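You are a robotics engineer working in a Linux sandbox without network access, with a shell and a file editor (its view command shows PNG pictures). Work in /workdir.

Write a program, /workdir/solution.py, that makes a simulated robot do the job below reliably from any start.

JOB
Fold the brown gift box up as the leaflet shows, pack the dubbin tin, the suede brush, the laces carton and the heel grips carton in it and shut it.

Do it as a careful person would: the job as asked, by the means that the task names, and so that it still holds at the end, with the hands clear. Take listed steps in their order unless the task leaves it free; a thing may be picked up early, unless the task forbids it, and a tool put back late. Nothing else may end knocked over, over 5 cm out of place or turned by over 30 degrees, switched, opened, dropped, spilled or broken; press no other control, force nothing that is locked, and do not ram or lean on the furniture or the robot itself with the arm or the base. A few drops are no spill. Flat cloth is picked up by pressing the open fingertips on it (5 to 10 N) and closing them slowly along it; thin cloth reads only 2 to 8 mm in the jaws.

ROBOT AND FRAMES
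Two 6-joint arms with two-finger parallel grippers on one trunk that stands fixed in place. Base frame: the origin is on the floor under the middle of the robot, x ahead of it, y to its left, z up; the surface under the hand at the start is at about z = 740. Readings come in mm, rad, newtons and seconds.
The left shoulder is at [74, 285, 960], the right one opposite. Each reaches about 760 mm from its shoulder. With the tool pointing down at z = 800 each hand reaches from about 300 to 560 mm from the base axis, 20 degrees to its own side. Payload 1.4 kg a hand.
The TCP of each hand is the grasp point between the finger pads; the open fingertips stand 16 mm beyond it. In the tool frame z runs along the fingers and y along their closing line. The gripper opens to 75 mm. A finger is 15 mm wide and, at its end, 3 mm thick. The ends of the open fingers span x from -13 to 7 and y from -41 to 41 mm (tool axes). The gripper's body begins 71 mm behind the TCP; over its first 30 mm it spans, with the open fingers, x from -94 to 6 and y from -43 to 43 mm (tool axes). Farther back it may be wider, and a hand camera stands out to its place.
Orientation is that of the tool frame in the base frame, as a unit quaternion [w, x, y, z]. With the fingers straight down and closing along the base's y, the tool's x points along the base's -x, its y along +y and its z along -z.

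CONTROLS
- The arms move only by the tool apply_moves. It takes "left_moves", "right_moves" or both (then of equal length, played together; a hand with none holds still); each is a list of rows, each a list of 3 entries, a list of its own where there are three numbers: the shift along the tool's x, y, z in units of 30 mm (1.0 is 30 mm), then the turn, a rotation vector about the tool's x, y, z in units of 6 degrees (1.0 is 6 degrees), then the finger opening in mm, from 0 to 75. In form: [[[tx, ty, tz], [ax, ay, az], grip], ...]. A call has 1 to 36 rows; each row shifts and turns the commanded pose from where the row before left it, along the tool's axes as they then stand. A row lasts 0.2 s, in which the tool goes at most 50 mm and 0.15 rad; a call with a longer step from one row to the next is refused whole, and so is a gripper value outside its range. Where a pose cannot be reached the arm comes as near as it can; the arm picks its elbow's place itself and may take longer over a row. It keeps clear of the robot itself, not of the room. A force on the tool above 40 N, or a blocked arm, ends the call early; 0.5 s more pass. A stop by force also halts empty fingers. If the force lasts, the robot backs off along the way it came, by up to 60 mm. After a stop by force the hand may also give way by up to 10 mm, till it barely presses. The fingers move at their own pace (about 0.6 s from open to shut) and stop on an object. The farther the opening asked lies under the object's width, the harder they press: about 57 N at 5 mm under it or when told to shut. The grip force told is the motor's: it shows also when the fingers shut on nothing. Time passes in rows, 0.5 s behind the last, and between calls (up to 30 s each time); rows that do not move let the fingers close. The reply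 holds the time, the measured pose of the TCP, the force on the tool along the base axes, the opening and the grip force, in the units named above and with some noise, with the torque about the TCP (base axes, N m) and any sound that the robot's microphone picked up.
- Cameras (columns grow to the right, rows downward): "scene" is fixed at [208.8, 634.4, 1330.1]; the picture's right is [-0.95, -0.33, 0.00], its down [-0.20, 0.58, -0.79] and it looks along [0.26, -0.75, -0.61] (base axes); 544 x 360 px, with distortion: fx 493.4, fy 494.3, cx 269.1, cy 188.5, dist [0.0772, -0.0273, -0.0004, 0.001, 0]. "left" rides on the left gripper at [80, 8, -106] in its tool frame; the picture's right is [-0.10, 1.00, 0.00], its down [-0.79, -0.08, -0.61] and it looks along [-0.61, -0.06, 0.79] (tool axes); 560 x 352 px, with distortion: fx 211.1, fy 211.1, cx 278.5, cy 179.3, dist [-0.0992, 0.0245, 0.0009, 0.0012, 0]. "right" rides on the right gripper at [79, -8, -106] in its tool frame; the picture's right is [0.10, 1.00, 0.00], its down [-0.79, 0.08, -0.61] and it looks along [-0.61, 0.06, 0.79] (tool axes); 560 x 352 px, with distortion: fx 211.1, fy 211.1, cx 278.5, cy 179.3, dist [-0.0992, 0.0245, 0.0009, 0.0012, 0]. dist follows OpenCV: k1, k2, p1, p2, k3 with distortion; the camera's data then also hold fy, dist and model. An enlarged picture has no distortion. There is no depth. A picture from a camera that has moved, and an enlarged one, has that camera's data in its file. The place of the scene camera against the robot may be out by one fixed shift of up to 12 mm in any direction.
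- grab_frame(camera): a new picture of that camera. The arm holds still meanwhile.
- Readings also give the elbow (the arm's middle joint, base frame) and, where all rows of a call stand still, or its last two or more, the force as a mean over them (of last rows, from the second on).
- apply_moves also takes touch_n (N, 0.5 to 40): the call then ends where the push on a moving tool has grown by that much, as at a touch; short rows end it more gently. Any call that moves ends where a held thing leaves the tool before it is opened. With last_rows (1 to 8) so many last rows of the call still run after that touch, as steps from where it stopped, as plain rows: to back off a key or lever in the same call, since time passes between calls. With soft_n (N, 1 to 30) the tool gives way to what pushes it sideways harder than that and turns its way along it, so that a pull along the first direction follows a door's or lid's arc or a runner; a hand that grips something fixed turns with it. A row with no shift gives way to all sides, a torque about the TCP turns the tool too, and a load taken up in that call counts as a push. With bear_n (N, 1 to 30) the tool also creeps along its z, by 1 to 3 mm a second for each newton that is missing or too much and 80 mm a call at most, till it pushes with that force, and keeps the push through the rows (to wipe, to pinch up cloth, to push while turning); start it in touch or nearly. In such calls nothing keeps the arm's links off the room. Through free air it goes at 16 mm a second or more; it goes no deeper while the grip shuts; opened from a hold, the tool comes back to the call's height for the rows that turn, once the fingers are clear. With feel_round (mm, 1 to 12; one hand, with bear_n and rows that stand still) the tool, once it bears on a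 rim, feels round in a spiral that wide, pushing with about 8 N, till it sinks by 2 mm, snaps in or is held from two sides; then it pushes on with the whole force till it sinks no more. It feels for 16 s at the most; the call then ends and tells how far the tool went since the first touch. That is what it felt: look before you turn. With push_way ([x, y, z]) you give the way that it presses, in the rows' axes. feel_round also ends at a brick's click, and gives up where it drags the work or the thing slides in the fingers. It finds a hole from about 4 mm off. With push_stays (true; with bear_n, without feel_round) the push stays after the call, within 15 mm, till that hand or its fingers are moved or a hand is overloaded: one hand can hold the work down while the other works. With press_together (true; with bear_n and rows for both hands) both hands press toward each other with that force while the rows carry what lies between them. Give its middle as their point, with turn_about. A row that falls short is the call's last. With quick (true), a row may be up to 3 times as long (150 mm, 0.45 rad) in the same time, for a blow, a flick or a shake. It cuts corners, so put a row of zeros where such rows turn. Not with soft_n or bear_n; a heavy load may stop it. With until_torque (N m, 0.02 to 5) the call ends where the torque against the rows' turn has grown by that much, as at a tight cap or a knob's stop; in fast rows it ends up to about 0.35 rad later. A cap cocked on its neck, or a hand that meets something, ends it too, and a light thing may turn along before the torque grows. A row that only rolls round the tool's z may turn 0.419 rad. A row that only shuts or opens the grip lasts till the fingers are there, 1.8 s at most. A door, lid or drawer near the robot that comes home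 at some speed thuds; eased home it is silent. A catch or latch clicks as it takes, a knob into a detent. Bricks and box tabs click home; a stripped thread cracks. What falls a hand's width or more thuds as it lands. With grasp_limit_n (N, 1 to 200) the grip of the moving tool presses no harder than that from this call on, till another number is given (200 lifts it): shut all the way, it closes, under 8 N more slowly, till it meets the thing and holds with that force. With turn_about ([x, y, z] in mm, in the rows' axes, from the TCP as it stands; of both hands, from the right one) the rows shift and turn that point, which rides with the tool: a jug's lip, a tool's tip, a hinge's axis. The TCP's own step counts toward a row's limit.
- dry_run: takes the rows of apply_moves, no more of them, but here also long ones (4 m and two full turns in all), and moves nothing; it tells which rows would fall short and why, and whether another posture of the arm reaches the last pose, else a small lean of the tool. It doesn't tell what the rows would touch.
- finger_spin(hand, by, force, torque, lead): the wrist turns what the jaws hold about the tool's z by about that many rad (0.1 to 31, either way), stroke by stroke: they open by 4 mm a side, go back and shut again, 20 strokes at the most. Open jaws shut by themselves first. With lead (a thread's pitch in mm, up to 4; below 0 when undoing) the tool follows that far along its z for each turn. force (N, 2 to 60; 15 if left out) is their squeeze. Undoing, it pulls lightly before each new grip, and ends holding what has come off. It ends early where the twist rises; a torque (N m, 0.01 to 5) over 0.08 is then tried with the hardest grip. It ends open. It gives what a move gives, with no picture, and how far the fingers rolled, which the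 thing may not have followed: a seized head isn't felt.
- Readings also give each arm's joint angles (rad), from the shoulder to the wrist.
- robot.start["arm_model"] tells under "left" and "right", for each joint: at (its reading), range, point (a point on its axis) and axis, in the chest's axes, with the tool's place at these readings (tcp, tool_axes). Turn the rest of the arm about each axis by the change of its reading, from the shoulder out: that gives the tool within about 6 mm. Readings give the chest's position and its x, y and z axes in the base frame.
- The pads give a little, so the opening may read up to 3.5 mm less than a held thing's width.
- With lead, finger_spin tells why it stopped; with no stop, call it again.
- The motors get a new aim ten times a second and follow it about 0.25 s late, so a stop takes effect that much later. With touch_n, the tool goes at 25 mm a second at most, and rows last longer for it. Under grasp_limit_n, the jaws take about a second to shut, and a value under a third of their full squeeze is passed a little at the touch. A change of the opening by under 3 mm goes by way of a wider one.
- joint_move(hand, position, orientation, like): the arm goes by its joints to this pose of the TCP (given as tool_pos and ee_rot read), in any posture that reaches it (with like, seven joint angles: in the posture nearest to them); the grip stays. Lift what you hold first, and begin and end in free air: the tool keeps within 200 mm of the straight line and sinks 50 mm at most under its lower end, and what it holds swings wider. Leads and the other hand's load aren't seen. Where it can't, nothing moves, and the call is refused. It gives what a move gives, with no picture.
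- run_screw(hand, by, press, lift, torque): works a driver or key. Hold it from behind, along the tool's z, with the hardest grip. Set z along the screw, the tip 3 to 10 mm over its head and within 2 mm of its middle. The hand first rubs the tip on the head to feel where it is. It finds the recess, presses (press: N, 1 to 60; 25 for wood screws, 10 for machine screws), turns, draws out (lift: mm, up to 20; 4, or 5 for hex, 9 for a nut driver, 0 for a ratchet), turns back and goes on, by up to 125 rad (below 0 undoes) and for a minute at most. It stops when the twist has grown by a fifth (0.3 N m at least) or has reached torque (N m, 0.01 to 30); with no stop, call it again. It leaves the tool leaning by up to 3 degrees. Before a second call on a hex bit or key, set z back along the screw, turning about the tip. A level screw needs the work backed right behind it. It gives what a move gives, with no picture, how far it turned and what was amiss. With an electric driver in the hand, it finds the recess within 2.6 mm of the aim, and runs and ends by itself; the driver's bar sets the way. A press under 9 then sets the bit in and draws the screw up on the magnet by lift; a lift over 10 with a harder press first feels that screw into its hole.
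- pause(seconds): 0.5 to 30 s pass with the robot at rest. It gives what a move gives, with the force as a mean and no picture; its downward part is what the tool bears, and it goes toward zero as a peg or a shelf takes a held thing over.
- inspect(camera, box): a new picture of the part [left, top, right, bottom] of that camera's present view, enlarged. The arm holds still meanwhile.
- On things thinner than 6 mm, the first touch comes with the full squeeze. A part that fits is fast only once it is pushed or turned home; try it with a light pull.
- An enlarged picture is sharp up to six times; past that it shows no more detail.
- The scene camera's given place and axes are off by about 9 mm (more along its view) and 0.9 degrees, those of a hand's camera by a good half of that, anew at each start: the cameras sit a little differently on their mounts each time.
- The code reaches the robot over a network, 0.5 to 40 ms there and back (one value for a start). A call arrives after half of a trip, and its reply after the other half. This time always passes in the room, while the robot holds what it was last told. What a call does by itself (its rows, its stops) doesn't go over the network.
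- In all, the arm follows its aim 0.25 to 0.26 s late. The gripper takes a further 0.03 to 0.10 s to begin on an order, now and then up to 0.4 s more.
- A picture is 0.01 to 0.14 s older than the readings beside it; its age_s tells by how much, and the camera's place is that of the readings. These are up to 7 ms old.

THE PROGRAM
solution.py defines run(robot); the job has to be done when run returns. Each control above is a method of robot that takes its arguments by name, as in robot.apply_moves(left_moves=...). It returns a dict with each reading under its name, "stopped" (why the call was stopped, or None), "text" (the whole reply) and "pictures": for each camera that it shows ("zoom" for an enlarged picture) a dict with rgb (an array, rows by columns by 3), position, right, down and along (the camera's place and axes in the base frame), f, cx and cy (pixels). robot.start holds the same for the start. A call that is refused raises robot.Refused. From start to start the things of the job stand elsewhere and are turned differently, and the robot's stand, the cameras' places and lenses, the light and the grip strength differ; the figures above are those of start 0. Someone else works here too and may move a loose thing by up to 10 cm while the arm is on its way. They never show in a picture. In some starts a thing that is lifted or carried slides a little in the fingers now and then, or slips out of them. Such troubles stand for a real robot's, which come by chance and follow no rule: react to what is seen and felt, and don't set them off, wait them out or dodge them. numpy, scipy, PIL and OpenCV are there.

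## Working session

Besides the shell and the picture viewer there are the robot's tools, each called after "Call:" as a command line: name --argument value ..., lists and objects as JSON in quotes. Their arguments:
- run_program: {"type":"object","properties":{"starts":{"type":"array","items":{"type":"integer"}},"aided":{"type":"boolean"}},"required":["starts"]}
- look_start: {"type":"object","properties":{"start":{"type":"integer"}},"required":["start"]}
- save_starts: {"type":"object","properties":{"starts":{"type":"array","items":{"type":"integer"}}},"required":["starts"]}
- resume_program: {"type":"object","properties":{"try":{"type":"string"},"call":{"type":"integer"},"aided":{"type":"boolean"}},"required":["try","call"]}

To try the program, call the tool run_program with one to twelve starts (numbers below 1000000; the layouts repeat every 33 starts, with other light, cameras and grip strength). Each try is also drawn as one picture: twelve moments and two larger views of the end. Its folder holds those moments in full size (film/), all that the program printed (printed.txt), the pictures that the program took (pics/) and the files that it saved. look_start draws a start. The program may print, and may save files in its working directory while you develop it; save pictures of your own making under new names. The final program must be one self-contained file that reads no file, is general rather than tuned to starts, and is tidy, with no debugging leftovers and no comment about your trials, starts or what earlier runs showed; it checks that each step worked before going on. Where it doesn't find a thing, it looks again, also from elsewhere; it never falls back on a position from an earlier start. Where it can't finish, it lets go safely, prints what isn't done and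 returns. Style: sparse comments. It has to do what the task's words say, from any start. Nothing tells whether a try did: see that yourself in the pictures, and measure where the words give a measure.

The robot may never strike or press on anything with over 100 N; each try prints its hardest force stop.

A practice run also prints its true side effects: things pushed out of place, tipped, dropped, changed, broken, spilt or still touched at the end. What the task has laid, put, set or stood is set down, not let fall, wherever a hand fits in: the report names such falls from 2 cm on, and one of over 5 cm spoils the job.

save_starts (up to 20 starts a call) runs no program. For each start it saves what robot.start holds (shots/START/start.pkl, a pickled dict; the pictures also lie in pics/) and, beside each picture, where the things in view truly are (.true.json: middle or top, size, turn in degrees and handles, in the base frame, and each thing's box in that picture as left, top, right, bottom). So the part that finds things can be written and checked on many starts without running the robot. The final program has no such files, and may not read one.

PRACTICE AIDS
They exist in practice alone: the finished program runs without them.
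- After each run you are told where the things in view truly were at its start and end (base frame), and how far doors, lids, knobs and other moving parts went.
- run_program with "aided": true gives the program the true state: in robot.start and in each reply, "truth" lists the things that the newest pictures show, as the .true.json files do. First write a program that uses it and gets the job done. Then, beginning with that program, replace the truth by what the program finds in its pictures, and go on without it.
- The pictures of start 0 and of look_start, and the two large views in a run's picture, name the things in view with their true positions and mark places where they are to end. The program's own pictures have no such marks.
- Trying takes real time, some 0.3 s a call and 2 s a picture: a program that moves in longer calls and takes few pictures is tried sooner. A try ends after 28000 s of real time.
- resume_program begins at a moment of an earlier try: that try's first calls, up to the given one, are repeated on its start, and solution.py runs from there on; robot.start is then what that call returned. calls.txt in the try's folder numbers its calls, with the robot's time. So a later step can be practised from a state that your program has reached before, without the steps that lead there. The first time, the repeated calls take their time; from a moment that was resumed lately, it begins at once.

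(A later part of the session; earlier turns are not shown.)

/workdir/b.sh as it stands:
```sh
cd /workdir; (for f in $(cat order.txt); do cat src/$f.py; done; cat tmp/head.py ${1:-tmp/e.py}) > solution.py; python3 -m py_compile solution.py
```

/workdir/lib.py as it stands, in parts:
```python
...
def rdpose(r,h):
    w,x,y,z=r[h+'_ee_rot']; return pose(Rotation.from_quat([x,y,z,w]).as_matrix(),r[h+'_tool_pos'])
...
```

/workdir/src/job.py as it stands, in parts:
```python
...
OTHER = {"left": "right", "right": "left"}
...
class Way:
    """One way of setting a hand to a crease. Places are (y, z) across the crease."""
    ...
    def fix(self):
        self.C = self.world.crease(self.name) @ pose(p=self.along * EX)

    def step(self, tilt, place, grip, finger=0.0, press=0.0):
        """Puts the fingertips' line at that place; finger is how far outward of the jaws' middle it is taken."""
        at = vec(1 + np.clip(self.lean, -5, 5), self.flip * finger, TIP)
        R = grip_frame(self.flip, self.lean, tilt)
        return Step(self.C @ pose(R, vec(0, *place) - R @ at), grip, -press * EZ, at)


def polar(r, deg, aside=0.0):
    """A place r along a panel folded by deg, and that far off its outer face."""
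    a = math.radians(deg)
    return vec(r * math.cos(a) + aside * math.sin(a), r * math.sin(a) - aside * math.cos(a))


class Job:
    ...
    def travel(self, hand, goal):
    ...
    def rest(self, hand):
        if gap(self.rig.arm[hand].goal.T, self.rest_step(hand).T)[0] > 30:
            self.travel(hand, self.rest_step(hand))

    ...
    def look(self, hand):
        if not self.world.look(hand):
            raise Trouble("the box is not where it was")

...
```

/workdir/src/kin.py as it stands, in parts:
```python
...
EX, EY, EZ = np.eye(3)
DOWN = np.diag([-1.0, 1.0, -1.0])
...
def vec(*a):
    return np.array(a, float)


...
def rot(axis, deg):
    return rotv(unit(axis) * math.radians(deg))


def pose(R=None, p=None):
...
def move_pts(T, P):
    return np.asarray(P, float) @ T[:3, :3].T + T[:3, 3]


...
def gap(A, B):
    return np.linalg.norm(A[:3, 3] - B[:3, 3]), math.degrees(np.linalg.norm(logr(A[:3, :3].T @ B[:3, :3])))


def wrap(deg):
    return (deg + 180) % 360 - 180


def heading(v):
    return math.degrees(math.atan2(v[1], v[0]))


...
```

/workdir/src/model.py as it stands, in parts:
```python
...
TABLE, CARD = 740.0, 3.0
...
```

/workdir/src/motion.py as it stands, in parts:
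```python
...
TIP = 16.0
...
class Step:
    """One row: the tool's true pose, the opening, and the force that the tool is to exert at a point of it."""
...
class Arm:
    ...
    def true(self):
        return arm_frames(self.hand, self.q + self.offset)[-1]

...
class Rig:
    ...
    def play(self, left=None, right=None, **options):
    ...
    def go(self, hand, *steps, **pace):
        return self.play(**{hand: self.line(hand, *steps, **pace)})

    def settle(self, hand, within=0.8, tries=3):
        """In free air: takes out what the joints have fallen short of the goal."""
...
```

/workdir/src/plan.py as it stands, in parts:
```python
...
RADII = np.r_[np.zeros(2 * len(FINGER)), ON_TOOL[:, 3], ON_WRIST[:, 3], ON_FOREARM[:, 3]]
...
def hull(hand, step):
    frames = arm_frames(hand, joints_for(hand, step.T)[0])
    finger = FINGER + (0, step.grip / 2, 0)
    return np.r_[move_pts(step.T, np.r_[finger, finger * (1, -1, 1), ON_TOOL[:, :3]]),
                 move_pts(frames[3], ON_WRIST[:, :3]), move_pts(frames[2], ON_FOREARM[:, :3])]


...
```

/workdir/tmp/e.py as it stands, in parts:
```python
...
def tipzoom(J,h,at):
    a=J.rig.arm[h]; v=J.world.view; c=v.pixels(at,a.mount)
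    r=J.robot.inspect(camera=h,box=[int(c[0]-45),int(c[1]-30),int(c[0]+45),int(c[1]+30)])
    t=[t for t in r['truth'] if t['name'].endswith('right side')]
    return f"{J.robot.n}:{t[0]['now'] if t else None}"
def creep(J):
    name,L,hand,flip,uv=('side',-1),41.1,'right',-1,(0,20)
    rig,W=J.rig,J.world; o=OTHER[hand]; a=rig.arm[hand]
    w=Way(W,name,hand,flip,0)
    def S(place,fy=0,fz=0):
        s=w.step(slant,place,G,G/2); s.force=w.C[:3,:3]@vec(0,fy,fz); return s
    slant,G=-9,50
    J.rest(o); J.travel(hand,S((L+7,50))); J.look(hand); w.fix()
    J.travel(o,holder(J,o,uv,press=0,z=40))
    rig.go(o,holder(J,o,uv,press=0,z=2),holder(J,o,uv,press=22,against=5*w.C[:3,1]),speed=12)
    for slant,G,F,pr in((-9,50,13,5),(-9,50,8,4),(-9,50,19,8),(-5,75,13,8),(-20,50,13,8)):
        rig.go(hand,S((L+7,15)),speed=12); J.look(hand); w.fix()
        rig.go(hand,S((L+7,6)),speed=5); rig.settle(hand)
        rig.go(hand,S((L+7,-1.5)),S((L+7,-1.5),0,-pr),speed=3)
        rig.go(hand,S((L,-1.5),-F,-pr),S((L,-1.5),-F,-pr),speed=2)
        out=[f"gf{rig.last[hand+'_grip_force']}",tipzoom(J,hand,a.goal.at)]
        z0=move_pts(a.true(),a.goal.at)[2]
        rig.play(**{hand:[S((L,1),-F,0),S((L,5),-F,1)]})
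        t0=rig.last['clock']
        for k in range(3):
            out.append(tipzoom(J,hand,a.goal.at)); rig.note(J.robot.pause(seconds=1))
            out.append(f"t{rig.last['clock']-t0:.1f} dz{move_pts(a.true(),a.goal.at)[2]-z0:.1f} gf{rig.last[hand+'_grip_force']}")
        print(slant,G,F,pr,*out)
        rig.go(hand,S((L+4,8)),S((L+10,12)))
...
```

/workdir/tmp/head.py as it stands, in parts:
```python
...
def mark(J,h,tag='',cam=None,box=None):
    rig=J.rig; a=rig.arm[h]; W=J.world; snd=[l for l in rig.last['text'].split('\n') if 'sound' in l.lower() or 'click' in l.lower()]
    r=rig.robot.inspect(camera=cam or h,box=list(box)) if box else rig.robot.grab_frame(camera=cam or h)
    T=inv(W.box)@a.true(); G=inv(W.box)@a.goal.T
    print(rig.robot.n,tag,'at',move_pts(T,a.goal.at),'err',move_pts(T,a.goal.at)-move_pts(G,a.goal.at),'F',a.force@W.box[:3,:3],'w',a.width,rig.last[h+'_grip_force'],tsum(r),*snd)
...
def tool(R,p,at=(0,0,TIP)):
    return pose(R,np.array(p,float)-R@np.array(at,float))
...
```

View /workdir/tmp/m.png

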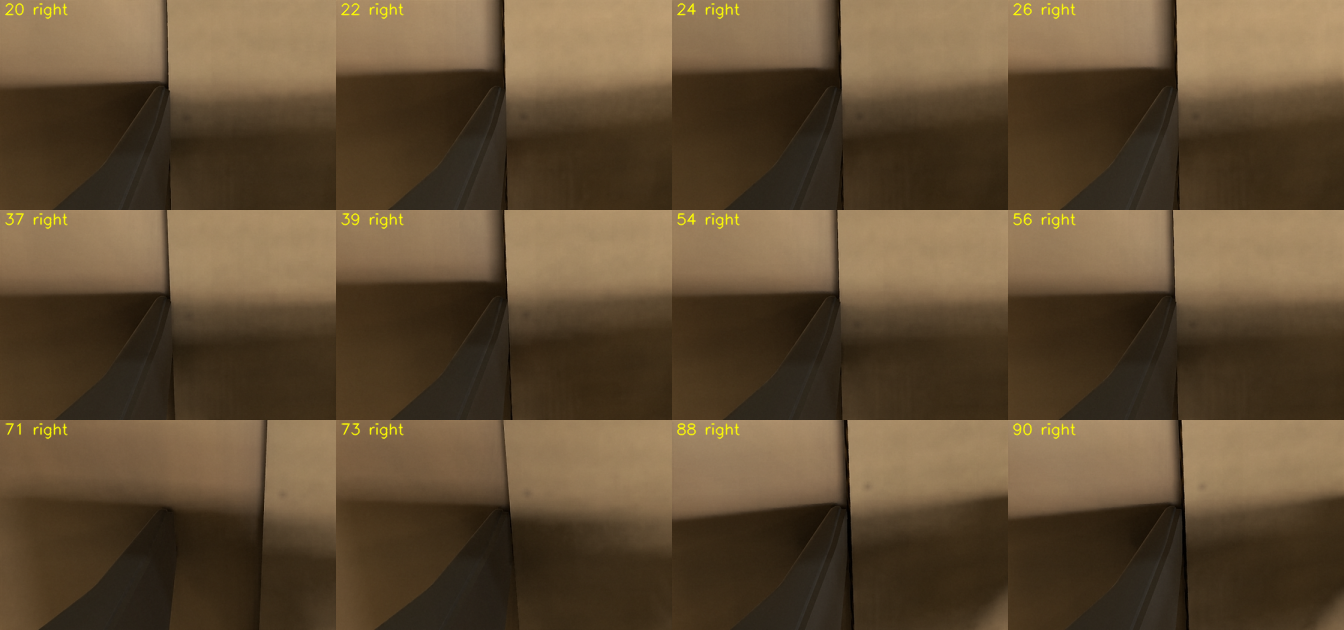

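```bash
cd /workdir; python3 - <<'E'
s=open('tmp/e.py').read()
a=s.index("    for slant,G,F,pr in"); b=s.index("STAGES=")
s=s[:a]+'''    for slant,G,F,pr in((-9,50,9,4),(-9,50,13,4),(-9,50,18,4)):
        rig.go(hand,S((L+7,15)),speed=12); J.look(hand); w.fix()
        rig.go(hand,S((L+7,6)),speed=5); rig.settle(hand)
        rig.go(hand,S((L+7,-1.5)),S((L+7,-1.5),0,-pr),speed=3)
        rig.go(hand,S((L,-1.5),-F,-pr),S((L,-1.5),-F,-pr),speed=2)
        print(slant,G,F,pr,f"gf{rig.last[hand+'_grip_force']}",tipzoom(J,hand,a.goal.at))
        z0=move_pts(a.true(),a.goal.at)[2]
        for z in(3,6,8,10,12,14,17,20):
            rig.play(**{hand:[S((L,z),-F,0)]})
            t=tipzoom(J,hand,a.goal.at)
            print('  ',z,t,f"dz{move_pts(a.true(),a.goal.at)[2]-z0:.1f} gf{rig.last[hand+'_grip_force']}",a.force)
            if rig.last[hand+'_grip_force']<1: break
        rig.go(hand,S((L,25)),S((L+10,22)))
        if float(tipzoom(J,hand,a.goal.at).split(':')[1])>3: break
'''+s[b:]
open('tmp/e.py','w').write(s)
E
sh b.sh
```

```text
(no output)
```

Call:
resume_program --try "021_start4" --call 7 --aided true

```text
start 4: the program ran to its end; ended at 59 s after 76 calls; force stops 0; side effects: gift is still touched; picture: runs/032_start4/film.png
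truly, at the start (base frame, mm): brown gift box middle [369.0, -44.0, 741.0], turned -91.0 degrees; dubbin tin middle [432.0, 230.0, 751.0], turned 20.0 degrees; brown gift box inside top [370.0, -44.0, 743.0], turned -91.0 degrees; suede brush middle [327.0, 188.0, 753.0], turned 8.0 degrees; laces carton middle [494.0, -262.0, 749.0], turned 38.0 degrees; heel grips carton middle [277.0, -295.0, 749.0], turned 24.0 degrees; brown gift box right front ear middle [275.0, -165.0, 741.0], turned to -0.0 degrees (shut 90.0, open 0.0); brown gift box right side middle [366.0, -168.0, 741.0], turned to 0.0 degrees (shut 90.0, open 0.0); brown gift box front wall middle [279.0, -43.0, 741.0], turned to -0.0 degrees (shut 90.0, open 0.0); brown gift box wall top middle [255.0, -42.0, 741.0], turned to -0.0 degrees (shut 90.0, open 0.0); brown gift box inner wall middle [230.0, -41.0, 741.0], turned to 0.0 degrees (shut 90.0, open 0.0); brown gift box left front ear middle [280.0, 80.0, 741.0], turned to -0.0 degrees (shut 90.0, open 0.0); brown gift box right back ear middle [455.0, -169.0, 741.0], turned to 0.0 degrees (shut 90.0, open 0.0); brown gift box left side middle [371.0, 79.0, 741.0], turned to 0.0 degrees (shut 90.0, open 0.0); brown gift box back wall middle [458.0, -46.0, 741.0], turned to -0.0 degrees (shut 90.0, open 0.0); brown gift box left back ear middle [460.0, 77.0, 741.0], turned to 0.0 degrees (shut 90.0, open 0.0)
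truly, at the end (base frame, mm): brown gift box middle [369.0, -45.0, 741.0], turned -91.0 degrees; dubbin tin middle [432.0, 230.0, 751.0], turned 20.0 degrees; brown gift box inside top [371.0, -45.0, 743.0], turned -91.0 degrees; suede brush middle [327.0, 188.0, 753.0], turned 8.0 degrees; laces carton middle [494.0, -262.0, 749.0], turned 38.0 degrees; heel grips carton middle [277.0, -295.0, 749.0], turned 24.0 degrees; brown gift box right side middle [366.0, -168.0, 742.0], turned to 1.1 degrees (shut 90.0, open 0.0); brown gift box front wall middle [280.0, -43.0, 741.0], turned to 0.0 degrees (shut 90.0, open 0.0); brown gift box right front ear middle [275.0, -166.0, 742.0], turned to 0.0 degrees (shut 90.0, open 0.0); brown gift box right back ear middle [455.0, -169.0, 742.0], turned to 0.1 degrees (shut 90.0, open 0.0); brown gift box back wall middle [458.0, -46.0, 741.0], turned to 0.1 degrees (shut 90.0, open 0.0); brown gift box left side middle [371.0, 79.0, 741.0], turned to 0.1 degrees (shut 90.0, open 0.0); brown gift box wall top middle [255.0, -42.0, 742.0], turned to -0.0 degrees (shut 90.0, open 0.0); brown gift box left front ear middle [280.0, 80.0, 742.0], turned to 0.0 degrees (shut 90.0, open 0.0); brown gift box inner wall middle [230.0, -42.0, 742.0], turned to -0.0 degrees (shut 90.0, open 0.0); brown gift box left back ear middle [460.0, 77.0, 742.0], turned to 0.1 degrees (shut 90.0, open 0.0)
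truly, parts that move: brown gift box right front ear turns from 90 (shut) to 0 (open) degrees: -0 at the start, -0 to -0 on the way, 0 at the end; brown gift box right side turns from 90 (shut) to 0 (open) degrees: 0 at the start, -0.1 to 13.8 on the way, 1.1 at the end; brown gift box front wall turns from 90 (shut) to 0 (open) degrees: -0 at the start, -0 to -0 on the way, 0 at the end; brown gift box wall top turns from 90 (shut) to 0 (open) degrees: -0 at the start, -0 to -0 on the way, -0 at the end; brown gift box inner wall turns from 90 (shut) to 0 (open) degrees: 0 at the start, 0 to 0 on the way, -0 at the end; brown gift box left front ear turns from 90 (shut) to 0 (open) degrees: -0 at the start, -0 to -0 on the way, 0 at the end; brown gift box right back ear turns from 90 (shut) to 0 (open) degrees: 0 at the start, 0 to 0.1 on the way, 0.1 at the end; brown gift box left side turns from 90 (shut) to 0 (open) degrees: 0 at the start, 0 to 0.1 on the way, 0.1 at the end
resumed start 7
9 look right True q=0.53 n=238 box[369, -44, 741]y-1t0
13 look right True q=0.45 n=198 box[369, -44, 741]y-1t0
-9 50 9 4 gf4.7 20:0.2
   3 22:3.4 dz3.1 gf4.5 [  0.3 -10.2  -5.8]
   6 24:7.7 dz7.0 gf4.7 [  0.  -10.   -5.3]
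   8 26:9.5 dz8.1 gf4.5 [ -0.5 -10.4  -6.1]
   10 28:0.0 dz11.8 gf0.1 [ 1.2 -4.  -5.3]
32 look right True q=0.44 n=203 box[369, -45, 741]y-1t0
-9 50 13 4 gf5.1 39:0.0
   3 41:2.3 dz2.8 gf5.6 [  0.3 -12.8  -5.5]
   6 43:6.4 dz5.8 gf5.2 [  1.5 -12.5  -5. ]
   8 45:8.2 dz7.0 gf5.8 [  1.  -12.8  -6.7]
   10 47:9.4 dz8.1 gf5.7 [ -0.1 -13.   -5.4]
   12 49:12.2 dz10.2 gf5.3 [  0.3 -11.7  -6.2]
   14 51:13.8 dz11.4 gf5.6 [  0.1 -10.6  -6.5]
   17 53:0.0 dz23.7 gf0.0 [-0.3 -0.1 -4.1]
57 look right True q=0.46 n=201 box[369, -45, 741]y-1t0
-9 50 18 4 gf7.9 64:-0.0
   3 66:0.0 dz0.4 gf7.7 [ -5.1 -18.    1.4]
   6 68:0.0 dz0.5 gf8.0 [ -6.1 -18.1   1.3]
   8 70:0.0 dz0.5 gf7.9 [ -6.2 -18.    0.9]
   10 72:0.1 dz0.5 gf7.5 [ -4.3 -18.3  -0.4]
   12 74:0.1 dz0.7 gf8.0 [ -5.4 -17.9   0.7]
   14 76:0.1 dz0.7 gf8.4 [ -4.9 -18.6   0.3]
   17 78:0.1 dz0.7 gf8.5 [ -5.2 -18.5   1.2]
   20 80:0.1 dz0.7 gf7.6 [ -4.8 -18.6   0.2]
CKPT creep call 83
```

```bash
cd /workdir; cat tmp/q.py; ./py tmp/q.py 63 69 | cut -c1-400 | head -40; cat lib.py | head -30
```

```text
from lib import *
run=max(glob.glob('/workdir/runs/*'),key=os.path.getmtime)
L=pickle.load(open(run+'/log.pkl','rb'))
for k in map(int,sys.argv[1:]):
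    print(k,L[k][0],{a:(len(b) if isinstance(b,list) else b) for a,b in L[k][1].items()}); print(L[k][2]['text'])
63 apply_moves {'right_moves': 6}
clock: 50.0
left_tool_pos: [359.9, -18.5, 755.4]
left_ee_rot: [0.167, 0.394, 0.896, -0.116]
left_ft_force: [-1.9, 5.2, 27.4]
left_ft_torque: [0.11, -0.29, 0.04]
left_gripper_width: 0.0
left_grip_force: 39.0
left_joint angles: [0.782, 0.721, 0.0, 1.805, 0.218, 1.477, -0.026]
left_elbow: [197.9, 163.0, 1158.0]
right_tool_pos: [362.3, -158.7, 760.4]
right_ee_rot: [-0.007, -0.013, 0.995, 0.097]
right_ft_force: [-7.7, -19.2, 6.4]
right_ft_torque: [-0.33, -0.16, 0.05]
right_gripper_width: 51.4
right_grip_force: 7.9
right_joint angles: [0.305, 0.648, 0.0, 1.922, 0.527, 1.381, 0.286]
right_elbow: [230.9, -246.1, 1170.0]
right joints allow a turn about the tool's z of: [1.745, -0.175]
chest position: [-0.4, 0.0, 960.1]
chest axes: [[1.0, 0.0, 0.0005], [0.0, 1.0, 0.0002], [-0.0005, -0.0002, 1.0]]
69 apply_moves {'right_moves': 1}
clock: 52.4
left_tool_pos: [359.8, -18.5, 755.4]
left_ee_rot: [0.166, 0.394, 0.897, -0.115]
left_ft_force: [-1.7, 5.3, 27.5]
left_ft_torque: [0.05, -0.33, 0.06]
left_gripper_width: 0.0
left_grip_force: 39.6
left_joint angles: [0.782, 0.721, 0.0, 1.805, 0.218, 1.477, -0.026]
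left_elbow: [197.9, 163.0, 1158.0]
right_tool_pos: [362.4, -158.6, 760.9]
right_ee_rot: [-0.007, -0.012, 0.995, 0.097]
right_ft_force: [-6.2, -18.0, 0.9]
right_ft_torque: [-0.14, -0.1, 0.08]
right_gripper_width: 51.7
right_grip_force: 7.9
right_joint angles: [0.305, 0.648, 0.0, 1.92, 0.529, 1.381, 0.286]
right_elbow: [231.1, -246.0, 1171.0]
right joints allow a turn about the tool's z of: [1.745, 0.0]
import sys,pickle,time,glob,os,json; sys.path.insert(0,'/workdir')
for _f in open('/workdir/order.txt').read().split(): exec(compile(open(f'/workdir/src/{_f}.py').read(),_f,'exec'))
from dev import *
from PIL import Image
def rdpose(r,h):
    w,x,y,z=r[h+'_ee_rot']; return pose(Rotation.from_quat([x,y,z,w]).as_matrix(),r[h+'_tool_pos'])
def draw(v,cam,angles,im=None,col=(0,255,255),sc=1):
    im=cv2.resize(v.rgb,None,fx=sc,fy=sc,interpolation=cv2.INTER_CUBIC) if im is None else im
    s=Sight(v,cam,angles,1)
    for p,f,c in zip(s.px,s.face,s.crease):
        cv2.circle(im,tuple((((p+.5)*sc-.5)*16).astype(int).tolist()),int(16*1.0),(255,0,0) if f else (0,0,255) if c else col,-1,cv2.LINE_AA,4)
    return im
def sheet(ims,ncol,fn='/workdir/tmp/m.png'):
    h=max(i.shape[0] for i in ims); w=max(i.shape[1] for i in ims); nr=(len(ims)+ncol-1)//ncol
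    M=np.zeros((nr*h,ncol*w,3),np.uint8)
    for k,i in enumerate(ims): M[k//ncol*h:k//ncol*h+i.shape[0],k%ncol*w:k%ncol*w+i.shape[1]]=i
    Image.fromarray(M).save(fn)
def hand_views(L):
    last=None
    for i,(n,kw,r,C) in enumerate(L):
        if 'left_tool_pos' in r: last=r
        if n in('grab_frame','inspect') and kw['camera']!='scene':
            h=kw['camera']; v=View(list(r['pictures'].values())[0]); T=rdpose(last,h)
            v.mask=finger_mask(v,T,last[h+'_gripper_width'])
            yield i,h,v,T,last,r,C
def shot_truth(s):
    T={}
    for c in('scene','left','right'):
        d=json.load(open(f'/workdir/shots/{s}/pics/000_{c}.true.json'))
        for t in d['things']: T[t['name']]=t
```

```bash
cd /workdir; cat > tmp/a.py <<'E'
from lib import *
L=pickle.load(open(glob.glob('/workdir/runs/030*')[0]+'/log.pkl','rb'))
def apart(A,ga,B,gb):
    P=hull('right',Step(A,ga)); Q=hull('left',Step(B,gb))
    D=np.linalg.norm(P[:,None]-Q,axis=2)-RADII[:,None]-RADII; k=np.unravel_index(D.argmin(),D.shape); return round(D.min(),1),k
for k in(20,22,24,26,28,30,51,53,54,55,56,57):
    n,kw,r,C=L[k]; R,Lf=rdpose(r,'right'),rdpose(r,'left'); gr,gl=r['right_gripper_width'],r['left_gripper_width']
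    print(k,n,'meas-meas',apart(R,gr,Lf,gl),'meas-aim',apart(R,gr,C['left'][0],gl),'aim-aim',apart(C['right'][0],gr,C['left'][0],gl),[l[-20:] for l in r['text'].split('\n') if 'allow' in l], gap(R,C['right'][0]))
E
./py tmp/a.py
```

```text
20 apply_moves meas-meas (np.float64(42.7), (np.int64(51), np.int64(40))) meas-aim (np.float64(60.0), (np.int64(17), np.int64(40))) aim-aim (np.float64(24.8), (np.int64(51), np.int64(60))) [' of: [1.396, -0.524]'] (np.float64(61.01258582257289), 12.820202384578126)
22 apply_moves meas-meas (np.float64(39.2), (np.int64(51), np.int64(40))) meas-aim (np.float64(60.4), (np.int64(13), np.int64(40))) aim-aim (np.float64(22.2), (np.int64(17), np.int64(60))) [' of: [1.745, -0.524]'] (np.float64(58.69827117383533), 10.913271664542405)
24 apply_moves meas-meas (np.float64(6.2), (np.int64(17), np.int64(40))) meas-aim (np.float64(26.7), (np.int64(51), np.int64(60))) aim-aim (np.float64(23.3), (np.int64(51), np.int64(60))) [' of: [1.571, -0.524]'] (np.float64(12.124941999714292), 1.4075094910646744)
26 apply_moves meas-meas (np.float64(-0.0), (np.int64(17), np.int64(40))) meas-aim (np.float64(16.3), (np.int64(51), np.int64(60))) aim-aim (np.float64(2.0), (np.int64(51), np.int64(60))) ['s z of: [1.222, 0.0]'] (np.float64(17.077650037017108), 0.8846163024992736)
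28 apply_moves meas-meas (np.float64(-0.1), (np.int64(17), np.int64(40))) meas-aim (np.float64(15.9), (np.int64(51), np.int64(60))) aim-aim (np.float64(-9.3), (np.int64(51), np.int64(60))) ['s z of: [1.222, 0.0]'] (np.float64(42.311249125419145), 2.4255890230463653)
30 apply_moves meas-meas (np.float64(-4.1), (np.int64(51), np.int64(40))) meas-aim (np.float64(12.7), (np.int64(51), np.int64(60))) aim-aim (np.float64(8.1), (np.int64(17), np.int64(41))) [' of: [1.222, -0.349]'] (np.float64(44.755122338956134), 3.367507201467059)
51 apply_moves meas-meas (np.float64(58.6), (np.int64(42), np.int64(49))) meas-aim (np.float64(24.7), (np.int64(42), np.int64(49))) aim-aim (np.float64(18.0), (np.int64(41), np.int64(33))) [' of: [1.396, -1.222]'] (np.float64(53.318590190837355), 6.221009935268601)
53 apply_moves meas-meas (np.float64(57.9), (np.int64(42), np.int64(49))) meas-aim (np.float64(20.0), (np.int64(42), np.int64(37))) aim-aim (np.float64(7.7), (np.int64(60), np.int64(49))) [' of: [0.873, -1.396]'] (np.float64(53.318590190837355), 6.221009935268601)
54 apply_moves meas-meas (np.float64(19.5), (np.int64(42), np.int64(37))) meas-aim (np.float64(18.6), (np.int64(42), np.int64(37))) aim-aim (np.float64(9.8), (np.int64(60), np.int64(49))) [' of: [0.873, -1.222]'] (np.float64(53.309271102606985), 6.221009935268601)
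55 apply_moves meas-meas (np.float64(7.0), (np.int64(42), np.int64(37))) meas-aim (np.float64(11.4), (np.int64(42), np.int64(37))) aim-aim (np.float64(-8.7), (np.int64(60), np.int64(49))) [' of: [0.873, -1.047]'] (np.float64(53.309271102606985), 6.221009935268601)
56 apply_moves meas-meas (np.float64(9.6), (np.int64(42), np.int64(49))) meas-aim (np.float64(3.1), (np.int64(41), np.int64(49))) aim-aim (np.float64(-1.3), (np.int64(41), np.int64(33))) [' of: [0.873, -0.873]'] (np.float64(53.32809516929764), 6.4275205512984455)
57 apply_moves meas-meas (np.float64(10.1), (np.int64(42), np.int64(49))) meas-aim (np.float64(16.5), (np.int64(41), np.int64(49))) aim-aim (np.float64(0.1), (np.int64(41), np.int64(37))) [' of: [0.873, -0.873]'] (np.float64(53.363457397316346), 6.597871682575981)
```

```bash
cd /workdir; cat > tmp/e.py <<'E'
def holder(J,h,uv,away,tilt=30,press=20,against=(0,0,0),z=0):
    W=J.world; p=move_pts(W.box,(*uv,CARD+z))
    R=rot(np.cross(EZ,away),tilt)@rot(EZ,wrap(2*(heading(away)-90))/2)@DOWN
    at=vec(1,0,TIP)
    return Step(tool(R,p,at),0,vec(0,0,-press)+against,at)
def sweep(J,name,L,hand,flip,uv,F=19,slant=-10,G=40,lean=0,end=175,marks=True):
    rig,W=J.rig,J.world; o=OTHER[hand]
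    w=Way(W,name,hand,flip,lean); away=-w.C[:3,1]
    def S(place,fy=0,fz=0,tilt=slant):
        s=w.step(tilt,place,G,G/2); s.force=w.C[:3,:3]@vec(0,fy,fz); return s
    J.rest(o); J.travel(hand,S((L+7,50))); J.look(hand); w.fix()
    J.travel(o,holder(J,o,uv,away,press=0,z=40))
    rig.go(o,holder(J,o,uv,away,press=0,z=2),holder(J,o,uv,away,press=22,against=-8*away),speed=12)
    rig.go(hand,S((L+7,15)),speed=12); J.look(hand); w.fix()
    rig.go(hand,S((L+7,6)),speed=5); rig.settle(hand)
    rig.go(hand,S((L+7,-1.5)),S((L+7,-1.5),0,-4),speed=3)
    rig.go(hand,S((L,-1.5),-F,-4),S((L,-1.5),-F,-4),speed=2)
    J.mark(hand,'edge')
    def arc(deg,r=L-10): return S(polar(r,deg,1.5),*polar(7,deg+90),tilt=np.interp(deg,(80,130),(slant,-6)))
    for tag,st in(('B',[S((L,2),-F,0),S((L-2,12),-F,0)]),('C',[S((L-7,22),-F+2,0)]),('D',[S((14,29),-10,0),arc(90)]),('120',[arc(105),arc(120)]),('150',[arc(135),arc(150)]),('end',[arc(162),arc(end)])):
        rig.go(hand,*st,speed=5)
        if marks or tag=='end': J.mark(hand,tag)
    rig.play(**{hand:[S(polar(L-10,d,1.5),tilt=-6) for d in(160,140,120,100,80)]})
    rig.go(hand,S((20,60)))
    J.mark(hand,'free')
    rig.go(o,holder(J,o,uv,away,press=0,z=0),holder(J,o,uv,away,press=0,z=60))
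STAGES=[('start',truth_start),('sideR',lambda J:sweep(J,('side',-1),41.1,'right',-1,(0,55))),('sideL',lambda J:sweep(J,('side',1),41.1,'left',1,(0,-45),marks=False))]
E
sh b.sh
```

```text
(no output)
```

Call:
resume_program --try "021_start4" --call 7 --aided true

```text
start 4: the program ran to its end; ended at 69 s after 56 calls; force stops 0; side effects: none; picture: runs/033_start4/film.png
truly, at the start (base frame, mm): brown gift box middle [369.0, -44.0, 741.0], turned -91.0 degrees; dubbin tin middle [432.0, 230.0, 751.0], turned 20.0 degrees; brown gift box inside top [370.0, -44.0, 743.0], turned -91.0 degrees; suede brush middle [327.0, 188.0, 753.0], turned 8.0 degrees; laces carton middle [494.0, -262.0, 749.0], turned 38.0 degrees; heel grips carton middle [277.0, -295.0, 749.0], turned 24.0 degrees; brown gift box right front ear middle [275.0, -165.0, 741.0], turned to -0.0 degrees (shut 90.0, open 0.0); brown gift box right side middle [366.0, -168.0, 741.0], turned to 0.0 degrees (shut 90.0, open 0.0); brown gift box front wall middle [279.0, -43.0, 741.0], turned to -0.0 degrees (shut 90.0, open 0.0); brown gift box wall top middle [255.0, -42.0, 741.0], turned to -0.0 degrees (shut 90.0, open 0.0); brown gift box inner wall middle [230.0, -41.0, 741.0], turned to 0.0 degrees (shut 90.0, open 0.0); brown gift box left front ear middle [280.0, 80.0, 741.0], turned to -0.0 degrees (shut 90.0, open 0.0); brown gift box right back ear middle [455.0, -169.0, 741.0], turned to 0.0 degrees (shut 90.0, open 0.0); brown gift box left side middle [371.0, 79.0, 741.0], turned to 0.0 degrees (shut 90.0, open 0.0); brown gift box back wall middle [458.0, -46.0, 741.0], turned to -0.0 degrees (shut 90.0, open 0.0); brown gift box left back ear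 middle [460.0, 77.0, 741.0], turned to 0.0 degrees (shut 90.0, open 0.0)
truly, at the end (base frame, mm): brown gift box middle [369.0, -45.0, 741.0], turned -91.0 degrees; dubbin tin middle [432.0, 230.0, 751.0], turned 20.0 degrees; brown gift box inside top [370.0, -45.0, 743.0], turned -91.0 degrees; suede brush middle [327.0, 188.0, 753.0], turned 8.0 degrees; laces carton middle [494.0, -262.0, 749.0], turned 38.0 degrees; heel grips carton middle [277.0, -295.0, 749.0], turned 24.0 degrees; brown gift box left side middle [371.0, 78.0, 745.0], turned to 9.8 degrees (shut 90.0, open 0.0); brown gift box right side middle [366.0, -168.0, 745.0], turned to 8.3 degrees (shut 90.0, open 0.0); brown gift box left front ear middle [280.0, 80.0, 745.0], turned to 0.0 degrees (shut 90.0, open 0.0); brown gift box left back ear middle [460.0, 76.0, 745.0], turned to 0.1 degrees (shut 90.0, open 0.0); brown gift box front wall middle [279.0, -43.0, 742.0], turned to 0.0 degrees (shut 90.0, open 0.0); brown gift box back wall middle [458.0, -47.0, 742.0], turned to 0.0 degrees (shut 90.0, open 0.0); brown gift box right back ear middle [455.0, -169.0, 745.0], turned to 0.1 degrees (shut 90.0, open 0.0); brown gift box right front ear middle [275.0, -166.0, 745.0], turned to -0.0 degrees (shut 90.0, open 0.0); brown gift box wall top middle [254.0, -43.0, 742.0], turned to -0.0 degrees (shut 90.0, open 0.0); brown gift box inner wall middle [230.0, -42.0, 742.0], turned to -0.0 degrees (shut 90.0, open 0.0)
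truly, parts that move: brown gift box right front ear turns from 90 (shut) to 0 (open) degrees: -0 at the start, -0 to -0 on the way, -0 at the end; brown gift box right side turns from 90 (shut) to 0 (open) degrees: 0 at the start, 0 to 16.8 on the way, 8.3 at the end; brown gift box front wall turns from 90 (shut) to 0 (open) degrees: -0 at the start, -0 to -0 on the way, 0 at the end; brown gift box wall top turns from 90 (shut) to 0 (open) degrees: -0 at the start, -0 to -0 on the way, -0 at the end; brown gift box inner wall turns from 90 (shut) to 0 (open) degrees: 0 at the start, 0 to 0 on the way, -0 at the end; brown gift box left front ear turns from 90 (shut) to 0 (open) degrees: -0 at the start, -0 to -0 on the way, 0 at the end; brown gift box right back ear turns from 90 (shut) to 0 (open) degrees: 0 at the start, 0 to 0.1 on the way, 0.1 at the end; brown gift box left side turns from 90 (shut) to 0 (open) degrees: 0 at the start, 0 to 32.6 on the way, 9.8 at the end
resumed start 7
9 look right True q=0.54 n=239 box[369, -44, 741]y-1t0
13 look right True q=0.48 n=194 box[369, -45, 741]y-1t0
20 edge at [   4.9 -133.9    0.3] err [4.9 8.7 0.3] F [ -8.7 -22.3   7.2] w 41.8 8.2 box[369, -45, 741]y-1t0
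22 B at [   5.  -132.2   13.8] err [5.  8.4 0.3] F [ -1.1 -18.4  -3.4] w 41.8 8.6 box[369, -45, 741]y-1t0 Rs=17
24 C at [  8.6 -51.7  46.7] err [ 8.6 83.9 23.2] F [ 0.7  1.1 -3.7] w 39.9 0.0 box[369, -45, 741]y-1t0 Rs=8
26 D at [  7.7 -66.7  39.8] err [ 7.7 36.3  7.2] F [-6.2 -3.4  1.1] w 39.9 0.1 box[369, -46, 741]y-1t0 Rs=8
28 120 at [  5.4 -56.9  28.3] err [ 5.4 30.4 -0.9] F [-7.  -3.9  1.9] w 39.9 0.0 box[369, -46, 741]y-1t0 Rs=8
30 150 at [  8.6 -57.3  10. ] err [ 8.6 18.  -8.3] F [-5.6 -3.8  1.8] w 39.9 0.0 box[369, -46, 741]y-1t0 Rs=8
32 end at [  7.7 -61.    2.2] err [ 7.7  9.7 -3.5] F [-6.2 -3.2  8.1] w 39.9 0.0 box[369, -46, 741]y-1t0 Rs=8
35 free at [  -1.5 -124.    61.2] err [-1.5 -2.5 -0.3] F [ 5.   2.2 -1.9] w 39.9 0.1 box[369, -46, 741]y-1t0 Rs=8
CKPT sideR call 37
40 look left True q=0.50 n=251 box[369, -46, 741]y-1t0 Rs=8
44 look left True q=0.47 n=199 box[369, -46, 741]y-1t0 Rs=8
51 edge at [ -3.1 135.7   2.7] err [-3.1 -6.9  2.7] F [-7.9 22.6  4.7] w 41.6 7.9 box[369, -46, 741]y-1t0 Rs=8
58 end at [ 7.2 58.7  4.9] err [  7.2 -12.   -0.8] F [-6.8  4.2  7.8] w 39.9 0.1 box[369, -45, 741]y-1t0 Rs=8 Ls=10
61 free at [ -4.6 121.7  61.3] err [-4.6  0.2 -0.2] F [ 7.1 -3.5 -0.2] w 39.9 0.1 box[369, -45, 741]y-1t0 Rs=8 Ls=10
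CKPT sideL call 63
```

```bash
cd /workdir; cat >> tmp/e.py <<'E'
def sweep2(J,name,L,hand,flip,uv,slant=-15,G=40,lean=0,end=175,k=8):
    rig,W=J.rig,J.world; o=OTHER[hand]
    w=Way(W,name,hand,flip,lean); away=-w.C[:3,1]
    def S(place,fy=0,fz=0,tilt=slant):
        s=w.step(tilt,place,G,G/2); s.force=w.C[:3,:3]@vec(0,fy,fz); return s
    J.rest(o); J.travel(hand,S((L+7,50))); J.look(hand); w.fix()
    J.travel(o,holder(J,o,uv,away,press=0,z=40))
    rig.go(o,holder(J,o,uv,away,press=0,z=2),holder(J,o,uv,away,press=22,against=-8*away),speed=12)
    rig.go(hand,S((L+7,15)),speed=12); J.look(hand); w.fix()
    rig.go(hand,S((L+7,6)),speed=5); rig.settle(hand)
    rig.go(hand,S((L+7,-1.5)),S((L+7,-1.5),0,-2),speed=3)
    rig.go(hand,S((L-2,-1.5),-9,0),speed=2)
    J.mark(hand,'edge')
    def arc(deg,r=L-7):
        f=polar(k*(0.427*deg+7.8)/r,deg+90)
        return S(polar(r,deg,1.5),min(f[0],-9) if deg<90 else f[0],f[1],tilt=np.interp(deg,(80,130),(slant,-6)))
    for a,b in((10,30),(30,60),(60,90),(90,120),(120,150),(150,end)):
        rig.go(hand,*[arc(d) for d in np.linspace(a,b,5)[1:]],speed=5); J.mark(hand,str(b))
    rig.go(hand,*[S(polar(L-7,d,1.5),tilt=-6) for d in(160,140,120,100,80)])
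    rig.go(hand,S((20,60)))
    J.mark(hand,'free')
    rig.go(o,holder(J,o,uv,away,press=0,z=0),holder(J,o,uv,away,press=0,z=60))
STAGES+=[('s2',lambda J:sweep2(J,('side',-1),41.1,'right',-1,(0,55)))]
E
sh b.sh
```

```text
(no output)
```

Call:
resume_program --try "033_start4" --call 63 --aided true

```text
start 4: the program ran to its end; ended at 101 s after 31 calls; force stops 0; side effects: none; picture: runs/034_start4/film.png
truly, at the start (base frame, mm): brown gift box middle [369.0, -44.0, 741.0], turned -91.0 degrees; dubbin tin middle [432.0, 230.0, 751.0], turned 20.0 degrees; brown gift box inside top [370.0, -44.0, 743.0], turned -91.0 degrees; suede brush middle [327.0, 188.0, 753.0], turned 8.0 degrees; laces carton middle [494.0, -262.0, 749.0], turned 38.0 degrees; heel grips carton middle [277.0, -295.0, 749.0], turned 24.0 degrees; brown gift box right front ear middle [275.0, -165.0, 741.0], turned to -0.0 degrees (shut 90.0, open 0.0); brown gift box right side middle [366.0, -168.0, 741.0], turned to 0.0 degrees (shut 90.0, open 0.0); brown gift box front wall middle [279.0, -43.0, 741.0], turned to -0.0 degrees (shut 90.0, open 0.0); brown gift box wall top middle [255.0, -42.0, 741.0], turned to -0.0 degrees (shut 90.0, open 0.0); brown gift box inner wall middle [230.0, -41.0, 741.0], turned to 0.0 degrees (shut 90.0, open 0.0); brown gift box left front ear middle [280.0, 80.0, 741.0], turned to -0.0 degrees (shut 90.0, open 0.0); brown gift box right back ear middle [455.0, -169.0, 741.0], turned to 0.0 degrees (shut 90.0, open 0.0); brown gift box left side middle [371.0, 79.0, 741.0], turned to 0.0 degrees (shut 90.0, open 0.0); brown gift box back wall middle [458.0, -46.0, 741.0], turned to -0.0 degrees (shut 90.0, open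 0.0); brown gift box left back ear middle [460.0, 77.0, 741.0], turned to 0.0 degrees (shut 90.0, open 0.0)
truly, at the end (base frame, mm): brown gift box middle [368.0, -48.0, 742.0], turned -91.0 degrees; dubbin tin middle [432.0, 230.0, 751.0], turned 20.0 degrees; brown gift box inside top [370.0, -48.0, 743.0], turned -91.0 degrees; suede brush middle [327.0, 188.0, 753.0], turned 8.0 degrees; laces carton middle [494.0, -262.0, 749.0], turned 38.0 degrees; heel grips carton middle [277.0, -295.0, 749.0], turned 24.0 degrees; brown gift box right side middle [365.0, -164.0, 758.0], turned to 49.3 degrees (shut 90.0, open 0.0); brown gift box left side middle [371.0, 75.0, 745.0], turned to 9.8 degrees (shut 90.0, open 0.0); brown gift box right front ear middle [274.0, -161.0, 758.0], turned to -0.0 degrees (shut 90.0, open 0.0); brown gift box right back ear middle [454.0, -166.0, 758.0], turned to 0.0 degrees (shut 90.0, open 0.0); brown gift box left back ear middle [459.0, 72.0, 745.0], turned to 0.1 degrees (shut 90.0, open 0.0); brown gift box left front ear middle [279.0, 77.0, 745.0], turned to 0.0 degrees (shut 90.0, open 0.0); brown gift box front wall middle [279.0, -46.0, 742.0], turned to 0.0 degrees (shut 90.0, open 0.0); brown gift box back wall middle [457.0, -50.0, 742.0], turned to 0.1 degrees (shut 90.0, open 0.0); brown gift box wall top middle [254.0, -45.0, 742.0], turned to -0.0 degrees (shut 90.0, open 0.0); brown gift box inner wall middle [229.0, -45.0, 742.0], turned to -0.0 degrees (shut 90.0, open 0.0)
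truly, parts that move: brown gift box right front ear turns from 90 (shut) to 0 (open) degrees: -0 at the start, -0 to -0 on the way, -0 at the end; brown gift box right side turns from 90 (shut) to 0 (open) degrees: 0 at the start, 0 to 85.9 on the way, 49.3 at the end; brown gift box front wall turns from 90 (shut) to 0 (open) degrees: -0 at the start, -0 to -0 on the way, 0 at the end; brown gift box wall top turns from 90 (shut) to 0 (open) degrees: -0 at the start, -0 to -0 on the way, -0 at the end; brown gift box inner wall turns from 90 (shut) to 0 (open) degrees: 0 at the start, 0 to 0 on the way, -0 at the end; brown gift box left front ear turns from 90 (shut) to 0 (open) degrees: -0 at the start, -0 to -0 on the way, 0 at the end; brown gift box right back ear turns from 90 (shut) to 0 (open) degrees: 0 at the start, 0 to 0.1 on the way, 0 at the end; brown gift box left side turns from 90 (shut) to 0 (open) degrees: 0 at the start, 0 to 32.6 on the way, 9.8 at the end
resumed sideL 63
66 look right True q=0.45 n=247 box[369, -45, 741]y-1t0 Rs=8
70 look right True q=0.47 n=213 box[369, -45, 741]y-1t0 Rs=8 Ls=10
77 edge at [  -2.3 -137.3    0.4] err [-2.3  3.3  0.4] F [ -7.3 -11.4   3.6] w 40.9 4.5 box[368, -46, 741]y-1t0 Rs=8 Ls=10
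79 30 at [  -1.9 -123.5   28.6] err [-1.9  8.3 11.4] F [-1.4 -7.8 -1.7] w 40.5 3.0 box[368, -46, 741]y-1t0 Rs=51 Ls=10
81 60 at [  -1.6 -101.7   39.5] err [-1.6 18.2  9.2] F [-1.6 -4.7 -6. ] w 40.3 1.9 box[368, -46, 741]y-1t0 Rs=86 Ls=10
83 90 at [  4.4 -55.4  51.1] err [ 4.4 47.6 15.5] F [-7.  -2.5  1.9] w 39.9 0.0 box[368, -46, 741]y-1t0 Ls=10 Rs=50
85 120 at [  4.2 -27.8  33.1] err [ 4.2 57.9  1.3] F [-7.  -4.9  2. ] w 39.9 0.2 box[368, -46, 741]y-1t0 Ls=10 Rs=49
87 150 at [  7.4 -30.2   3.3] err [  7.4  42.6 -16.5] F [-6.8 -4.6  3.6] w 39.9 0.0 box[368, -47, 741]y-1t0 Ls=10 Rs=49
89 175 at [  8.4 -33.9   1.2] err [ 8.4 33.7 -4.8] F [-5.  -0.9 16.3] w 39.5 0.0 box[368, -47, 741]y-1t0 Ls=10 Rs=49
92 free at [  -1.7 -122.9   61.3] err [-1.7 -1.4 -0.2] F [ 5.4  2.1 -1.2] w 39.9 0.1 box[368, -49, 741]y-1t0 Ls=10 Rs=49
CKPT s2 call 94
```

```bash
cd /workdir
cat tmp/lay2.py; ./py tmp/lay2.py | cut -c1-230
```

```text
from lib import *
for s in range(33):
    T=shot_truth(s)
    b=T['brown gift box']
    B=pose(rot(EZ,b['yaw']+90),(b['centre'][0],b['centre'][1],740))
    o=f"{s:2d} box {b['centre'][0]:.0f},{b['centre'][1]:.0f} h{wrap(b['yaw']+90):.0f} |"
    for n in ('dubbin tin','suede brush','laces carton','heel grips carton'):
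        if n in T:
            c=T[n]['centre']; o+=f" {n[:5]} {c[0]:.0f},{c[1]:.0f} y{T[n].get('yaw',0):.0f}"
        else: o+=f" {n[:5]} ??"
    print(o)
print(json.dumps(shot_truth(0),indent=0)[:200])
for k,v in shot_truth(0).items(): print(k,v)
 0 box 367,-118 h22 | dubbi 206,142 y-173 suede 353,160 y-151 laces 397,-375 y-166 heel  220,-340 y-87
 1 box 412,-178 h-8 | dubbi 428,94 y-77 suede 614,142 y-20 laces 355,-383 y-26 heel  452,-408 y116
 2 box 529,11 h-170 | dubbi 568,205 y102 suede 381,218 y-1 laces 486,-385 y43 heel  382,-383 y-152
 3 box 437,-162 h22 | dubbi 456,93 y79 suede 573,135 y148 laces 389,-449 y77 heel  566,-340 y-28
 4 box 369,-44 h-1 | dubbi 432,230 y20 suede 327,188 y8 laces 494,-262 y38 heel  277,-295 y24
 5 box 339,-106 h-6 | dubbi 208,100 y80 suede 339,124 y-13 laces 310,-318 y-164 heel  412,-336 y19
 6 box 420,-76 h21 | dubbi 352,140 y-108 suede 625,228 y65 laces 377,-354 y65 heel  508,-269 y80
 7 box 362,-134 h12 | dubbi 409,100 y60 suede 515,109 y62 laces 606,-323 y5 heel  359,-376 y-166
 8 box 491,-52 h-24 | dubbi 548,264 y-113 suede 343,126 y-96 laces 432,-267 y-87 heel  474,-380 y-24
 9 box 425,-47 h-10 | dubbi 694,100 y32 suede 387,214 y-109 laces 394,-270 y88 heel  484,-351 y-156
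10 box 451,-93 h-17 | dubbi 588,233 y-174 suede 501,173 y59 laces 547,-423 y158 heel  504,-334 y-52
11 box 400,-72 h17 | dubbi 493,233 y-117 suede 508,144 y1 laces 632,-300 y87 heel  442,-303 y159
12 box 410,-38 h31 | dubbi 385,172 y171 suede 467,266 y-148 laces 476,-274 y-39 heel  566,-200 y104
13 box 352,-33 h-7 | dubbi 263,154 y-15 suede 250,269 y5 laces 269,-244 y-139 heel  205,-330 y94
14 box 464,-114 h162 | dubbi 354,204 y62 suede 554,106 y33 laces 398,-344 y-140 heel  279,-286 y-49
15 box 417,-44 h-30 | dubbi 388,156 y110 suede 322,272 y172 laces 299,-256 y114 heel  465,-339 y-133
16 box 356,-104 h-1 | dubbi 329,202 y-132 suede 516,87 y54 laces 403,-363 y-78 heel  571,-320 y142
17 box 391,-85 h14 | dubbi 293,154 y-166 suede 549,218 y53 laces 556,-293 y-59 heel  420,-397 y37
18 box 399,-87 h-11 | dubbi 331,136 y4 suede 526,160 y133 laces 379,-298 y-121 heel  569,-362 y-29
19 box 490,-194 h85 | dubbi 630,124 y20 suede 402,135 y39 laces 365,-421 y116 heel  582,-402 y9
20 box 404,-113 h-32 | dubbi 344,178 y107 suede 541,108 y-56 laces 322,-391 y35 heel  430,-379 y-14
21 box 448,-123 h-7 | dubbi 490,139 y66 suede 633,100 y-175 laces 329,-390 y1 heel  416,-319 y92
22 box 427,-91 h-33 | dubbi 361,254 y-61 suede 498,216 y-41 laces 312,-352 y9 heel  508,-371 y-116
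23 box 414,-37 h-1 | dubbi 404,183 y107 suede 505,241 y24 laces 370,-364 y-131 heel  551,-352 y39
24 box 438,-124 h3 | dubbi 520,150 y-102 suede 386,117 y-44 laces 367,-418 y51 heel  578,-310 y177
25 box 505,16 h177 | dubbi 329,230 y-77 suede 440,247 y95 laces 364,-201 y-66 heel  446,-261 y160
26 box 333,-115 h-139 | dubbi 196,86 y-36 suede 342,179 y11 laces 412,-417 y113 heel  548,-384 y53
27 box 445,-53 h21 | dubbi 315,156 y-27 suede 438,175 y70 laces 477,-244 y179 heel  516,-341 y-83
28 box 334,-35 h-4 | dubbi 380,232 y-138 suede 488,201 y70 laces 273,-274 y149 heel  516,-326 y12
29 box 465,-61 h40 | dubbi 602,204 y146 suede 406,162 y13 laces 696,-178 y58 heel  506,-279 y-134
30 box 374,-16 h-11 | dubbi 414,164 y20 suede 327,238 y-69 laces 480,-366 y-13 heel  410,-285 y-114
31 box 424,-169 h-31 | dubbi 429,171 y-45 suede 436,85 y176 laces 327,-486 y-23 heel  435,-456 y135
32 box 447,-130 h13 | dubbi 362,111 y128 suede 521,172 y3 laces 552,-444 y-10 heel  334,-438 y42
{
"brown gift box": {
"name": "brown gift box",
"centre": [
367.0,
-118.0,
741.0
],
"size": [
203.0,
135.0,
3.0
],
"yaw": -68.0,
"tilt": 0,
"foot_top_z": [
740.0,
743.0
],
"box": [
302,
29,
441,
148
]
brown gift box {'name': 'brown gift box', 'centre': [367.0, -118.0, 741.0], 'size': [203.0, 135.0, 3.0], 'yaw': -68.0, 'tilt': 0, 'foot_top_z': [740.0, 743.0], 'box': [302, 29, 441, 148]}
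dubbin tin {'name': 'dubbin tin', 'centre': [206.0, 142.0, 751.0], 'size': [54.0, 54.0, 22.0], 'yaw': -173.0, 'tilt': 0, 'foot_top_z': [740.0, 762.0], 'box': [572, -9, 582, 12]}
brown gift box inside {'name': 'brown gift box inside', 'top': [369.0, -118.0, 743.0], 'size': [176.0, 98.0], 'yaw': -68.0}
suede brush {'name': 'suede brush', 'centre': [353.0, 160.0, 753.0], 'size': [90.0, 28.0, 26.0], 'yaw': -151.0, 'tilt': 0, 'foot_top_z': [740.0, 766.0], 'box': [502, 78, 543, 130]}
laces carton {'name': 'laces carton', 'centre': [397.0, -375.0, 749.0], 'size': [75.0, 30.0, 18.0], 'yaw': -166.0, 'tilt': 0, 'foot_top_z': [740.0, 758.0], 'box': [199, 82, 235, 132]}
heel grips carton {'name': 'heel grips carton', 'centre': [220.0, -340.0, 749.0], 'size': [62.0, 36.0, 18.0], 'yaw': -87.0, 'tilt': 0, 'foot_top_z': [740.0, 758.0]}
brown gift box left side {'name': 'brown gift box left side', 'centre': [321.0, -4.0, 741.0], 'moves': 'turns', 'axis': [0.93, 0.37, 0.0], 'pivot': [329.0, -24.0, 741.0], 'now': 0.0, 'shut_open': [90.0, 0.0], 'box': [423, 24, 469,
brown gift box left front ear {'name': 'brown gift box left front ear', 'centre': [237.0, -39.0, 741.0], 'handles': [[221.0, -55.0, 741.0]], 'moves': 'turns', 'axis': [-0.37, 0.93, 0.0], 'pivot': [262.0, -28.0, 741.0], 'now': -0.0
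brown gift box left back ear {'name': 'brown gift box left back ear', 'centre': [404.0, 29.0, 741.0], 'handles': [[424.0, 27.0, 741.0]], 'moves': 'turns', 'axis': [0.37, -0.93, 0.0], 'pivot': [381.0, 20.0, 741.0], 'now': 0.0, 'shu
brown gift box right front ear {'name': 'brown gift box right front ear', 'centre': [329.0, -267.0, 741.0], 'handles': [[308.0, -270.0, 741.0]], 'moves': 'turns', 'axis': [-0.37, 0.93, 0.0], 'pivot': [354.0, -257.0, 741.0], 'now':
brown gift box right side {'name': 'brown gift box right side', 'centre': [414.0, -233.0, 741.0], 'moves': 'turns', 'axis': [-0.93, -0.37, 0.0], 'pivot': [405.0, -212.0, 741.0], 'now': 0.0, 'shut_open': [90.0, 0.0], 'box': [278, 7
brown gift box front wall {'name': 'brown gift box front wall', 'centre': [285.0, -152.0, 741.0], 'moves': 'turns', 'axis': [-0.37, 0.93, 0.0], 'pivot': [305.0, -144.0, 741.0], 'now': -0.0, 'shut_open': [90.0, 0.0], 'box': [294, -
brown gift box wall top {'name': 'brown gift box wall top', 'centre': [262.0, -161.0, 741.0], 'moves': 'turns', 'axis': [-0.37, 0.93, 0.0], 'pivot': [265.0, -160.0, 741.0], 'now': -0.0, 'shut_open': [90.0, 0.0], 'box': [296, -8, 4
brown gift box inner wall {'name': 'brown gift box inner wall', 'centre': [239.0, -170.0, 741.0], 'handles': [[227.0, -175.0, 741.0]], 'moves': 'turns', 'axis': [-0.37, 0.93, 0.0], 'pivot': [259.0, -162.0, 741.0], 'now': 0.0, 'shu
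brown gift box left lid wing {'name': 'brown gift box left lid wing', 'centre': [488.0, 52.0, 741.0], 'handles': [[493.0, 66.0, 741.0]], 'moves': 'turns', 'axis': [0.93, 0.37, 0.0], 'pivot': [492.0, 37.0, 741.0], 'now': 0.0, 'shut
brown gift box back wall {'name': 'brown gift box back wall', 'centre': [450.0, -85.0, 741.0], 'moves': 'turns', 'axis': [0.37, -0.93, 0.0], 'pivot': [430.0, -93.0, 741.0], 'now': -0.0, 'shut_open': [90.0, 0.0], 'box': [321, 113, 
```

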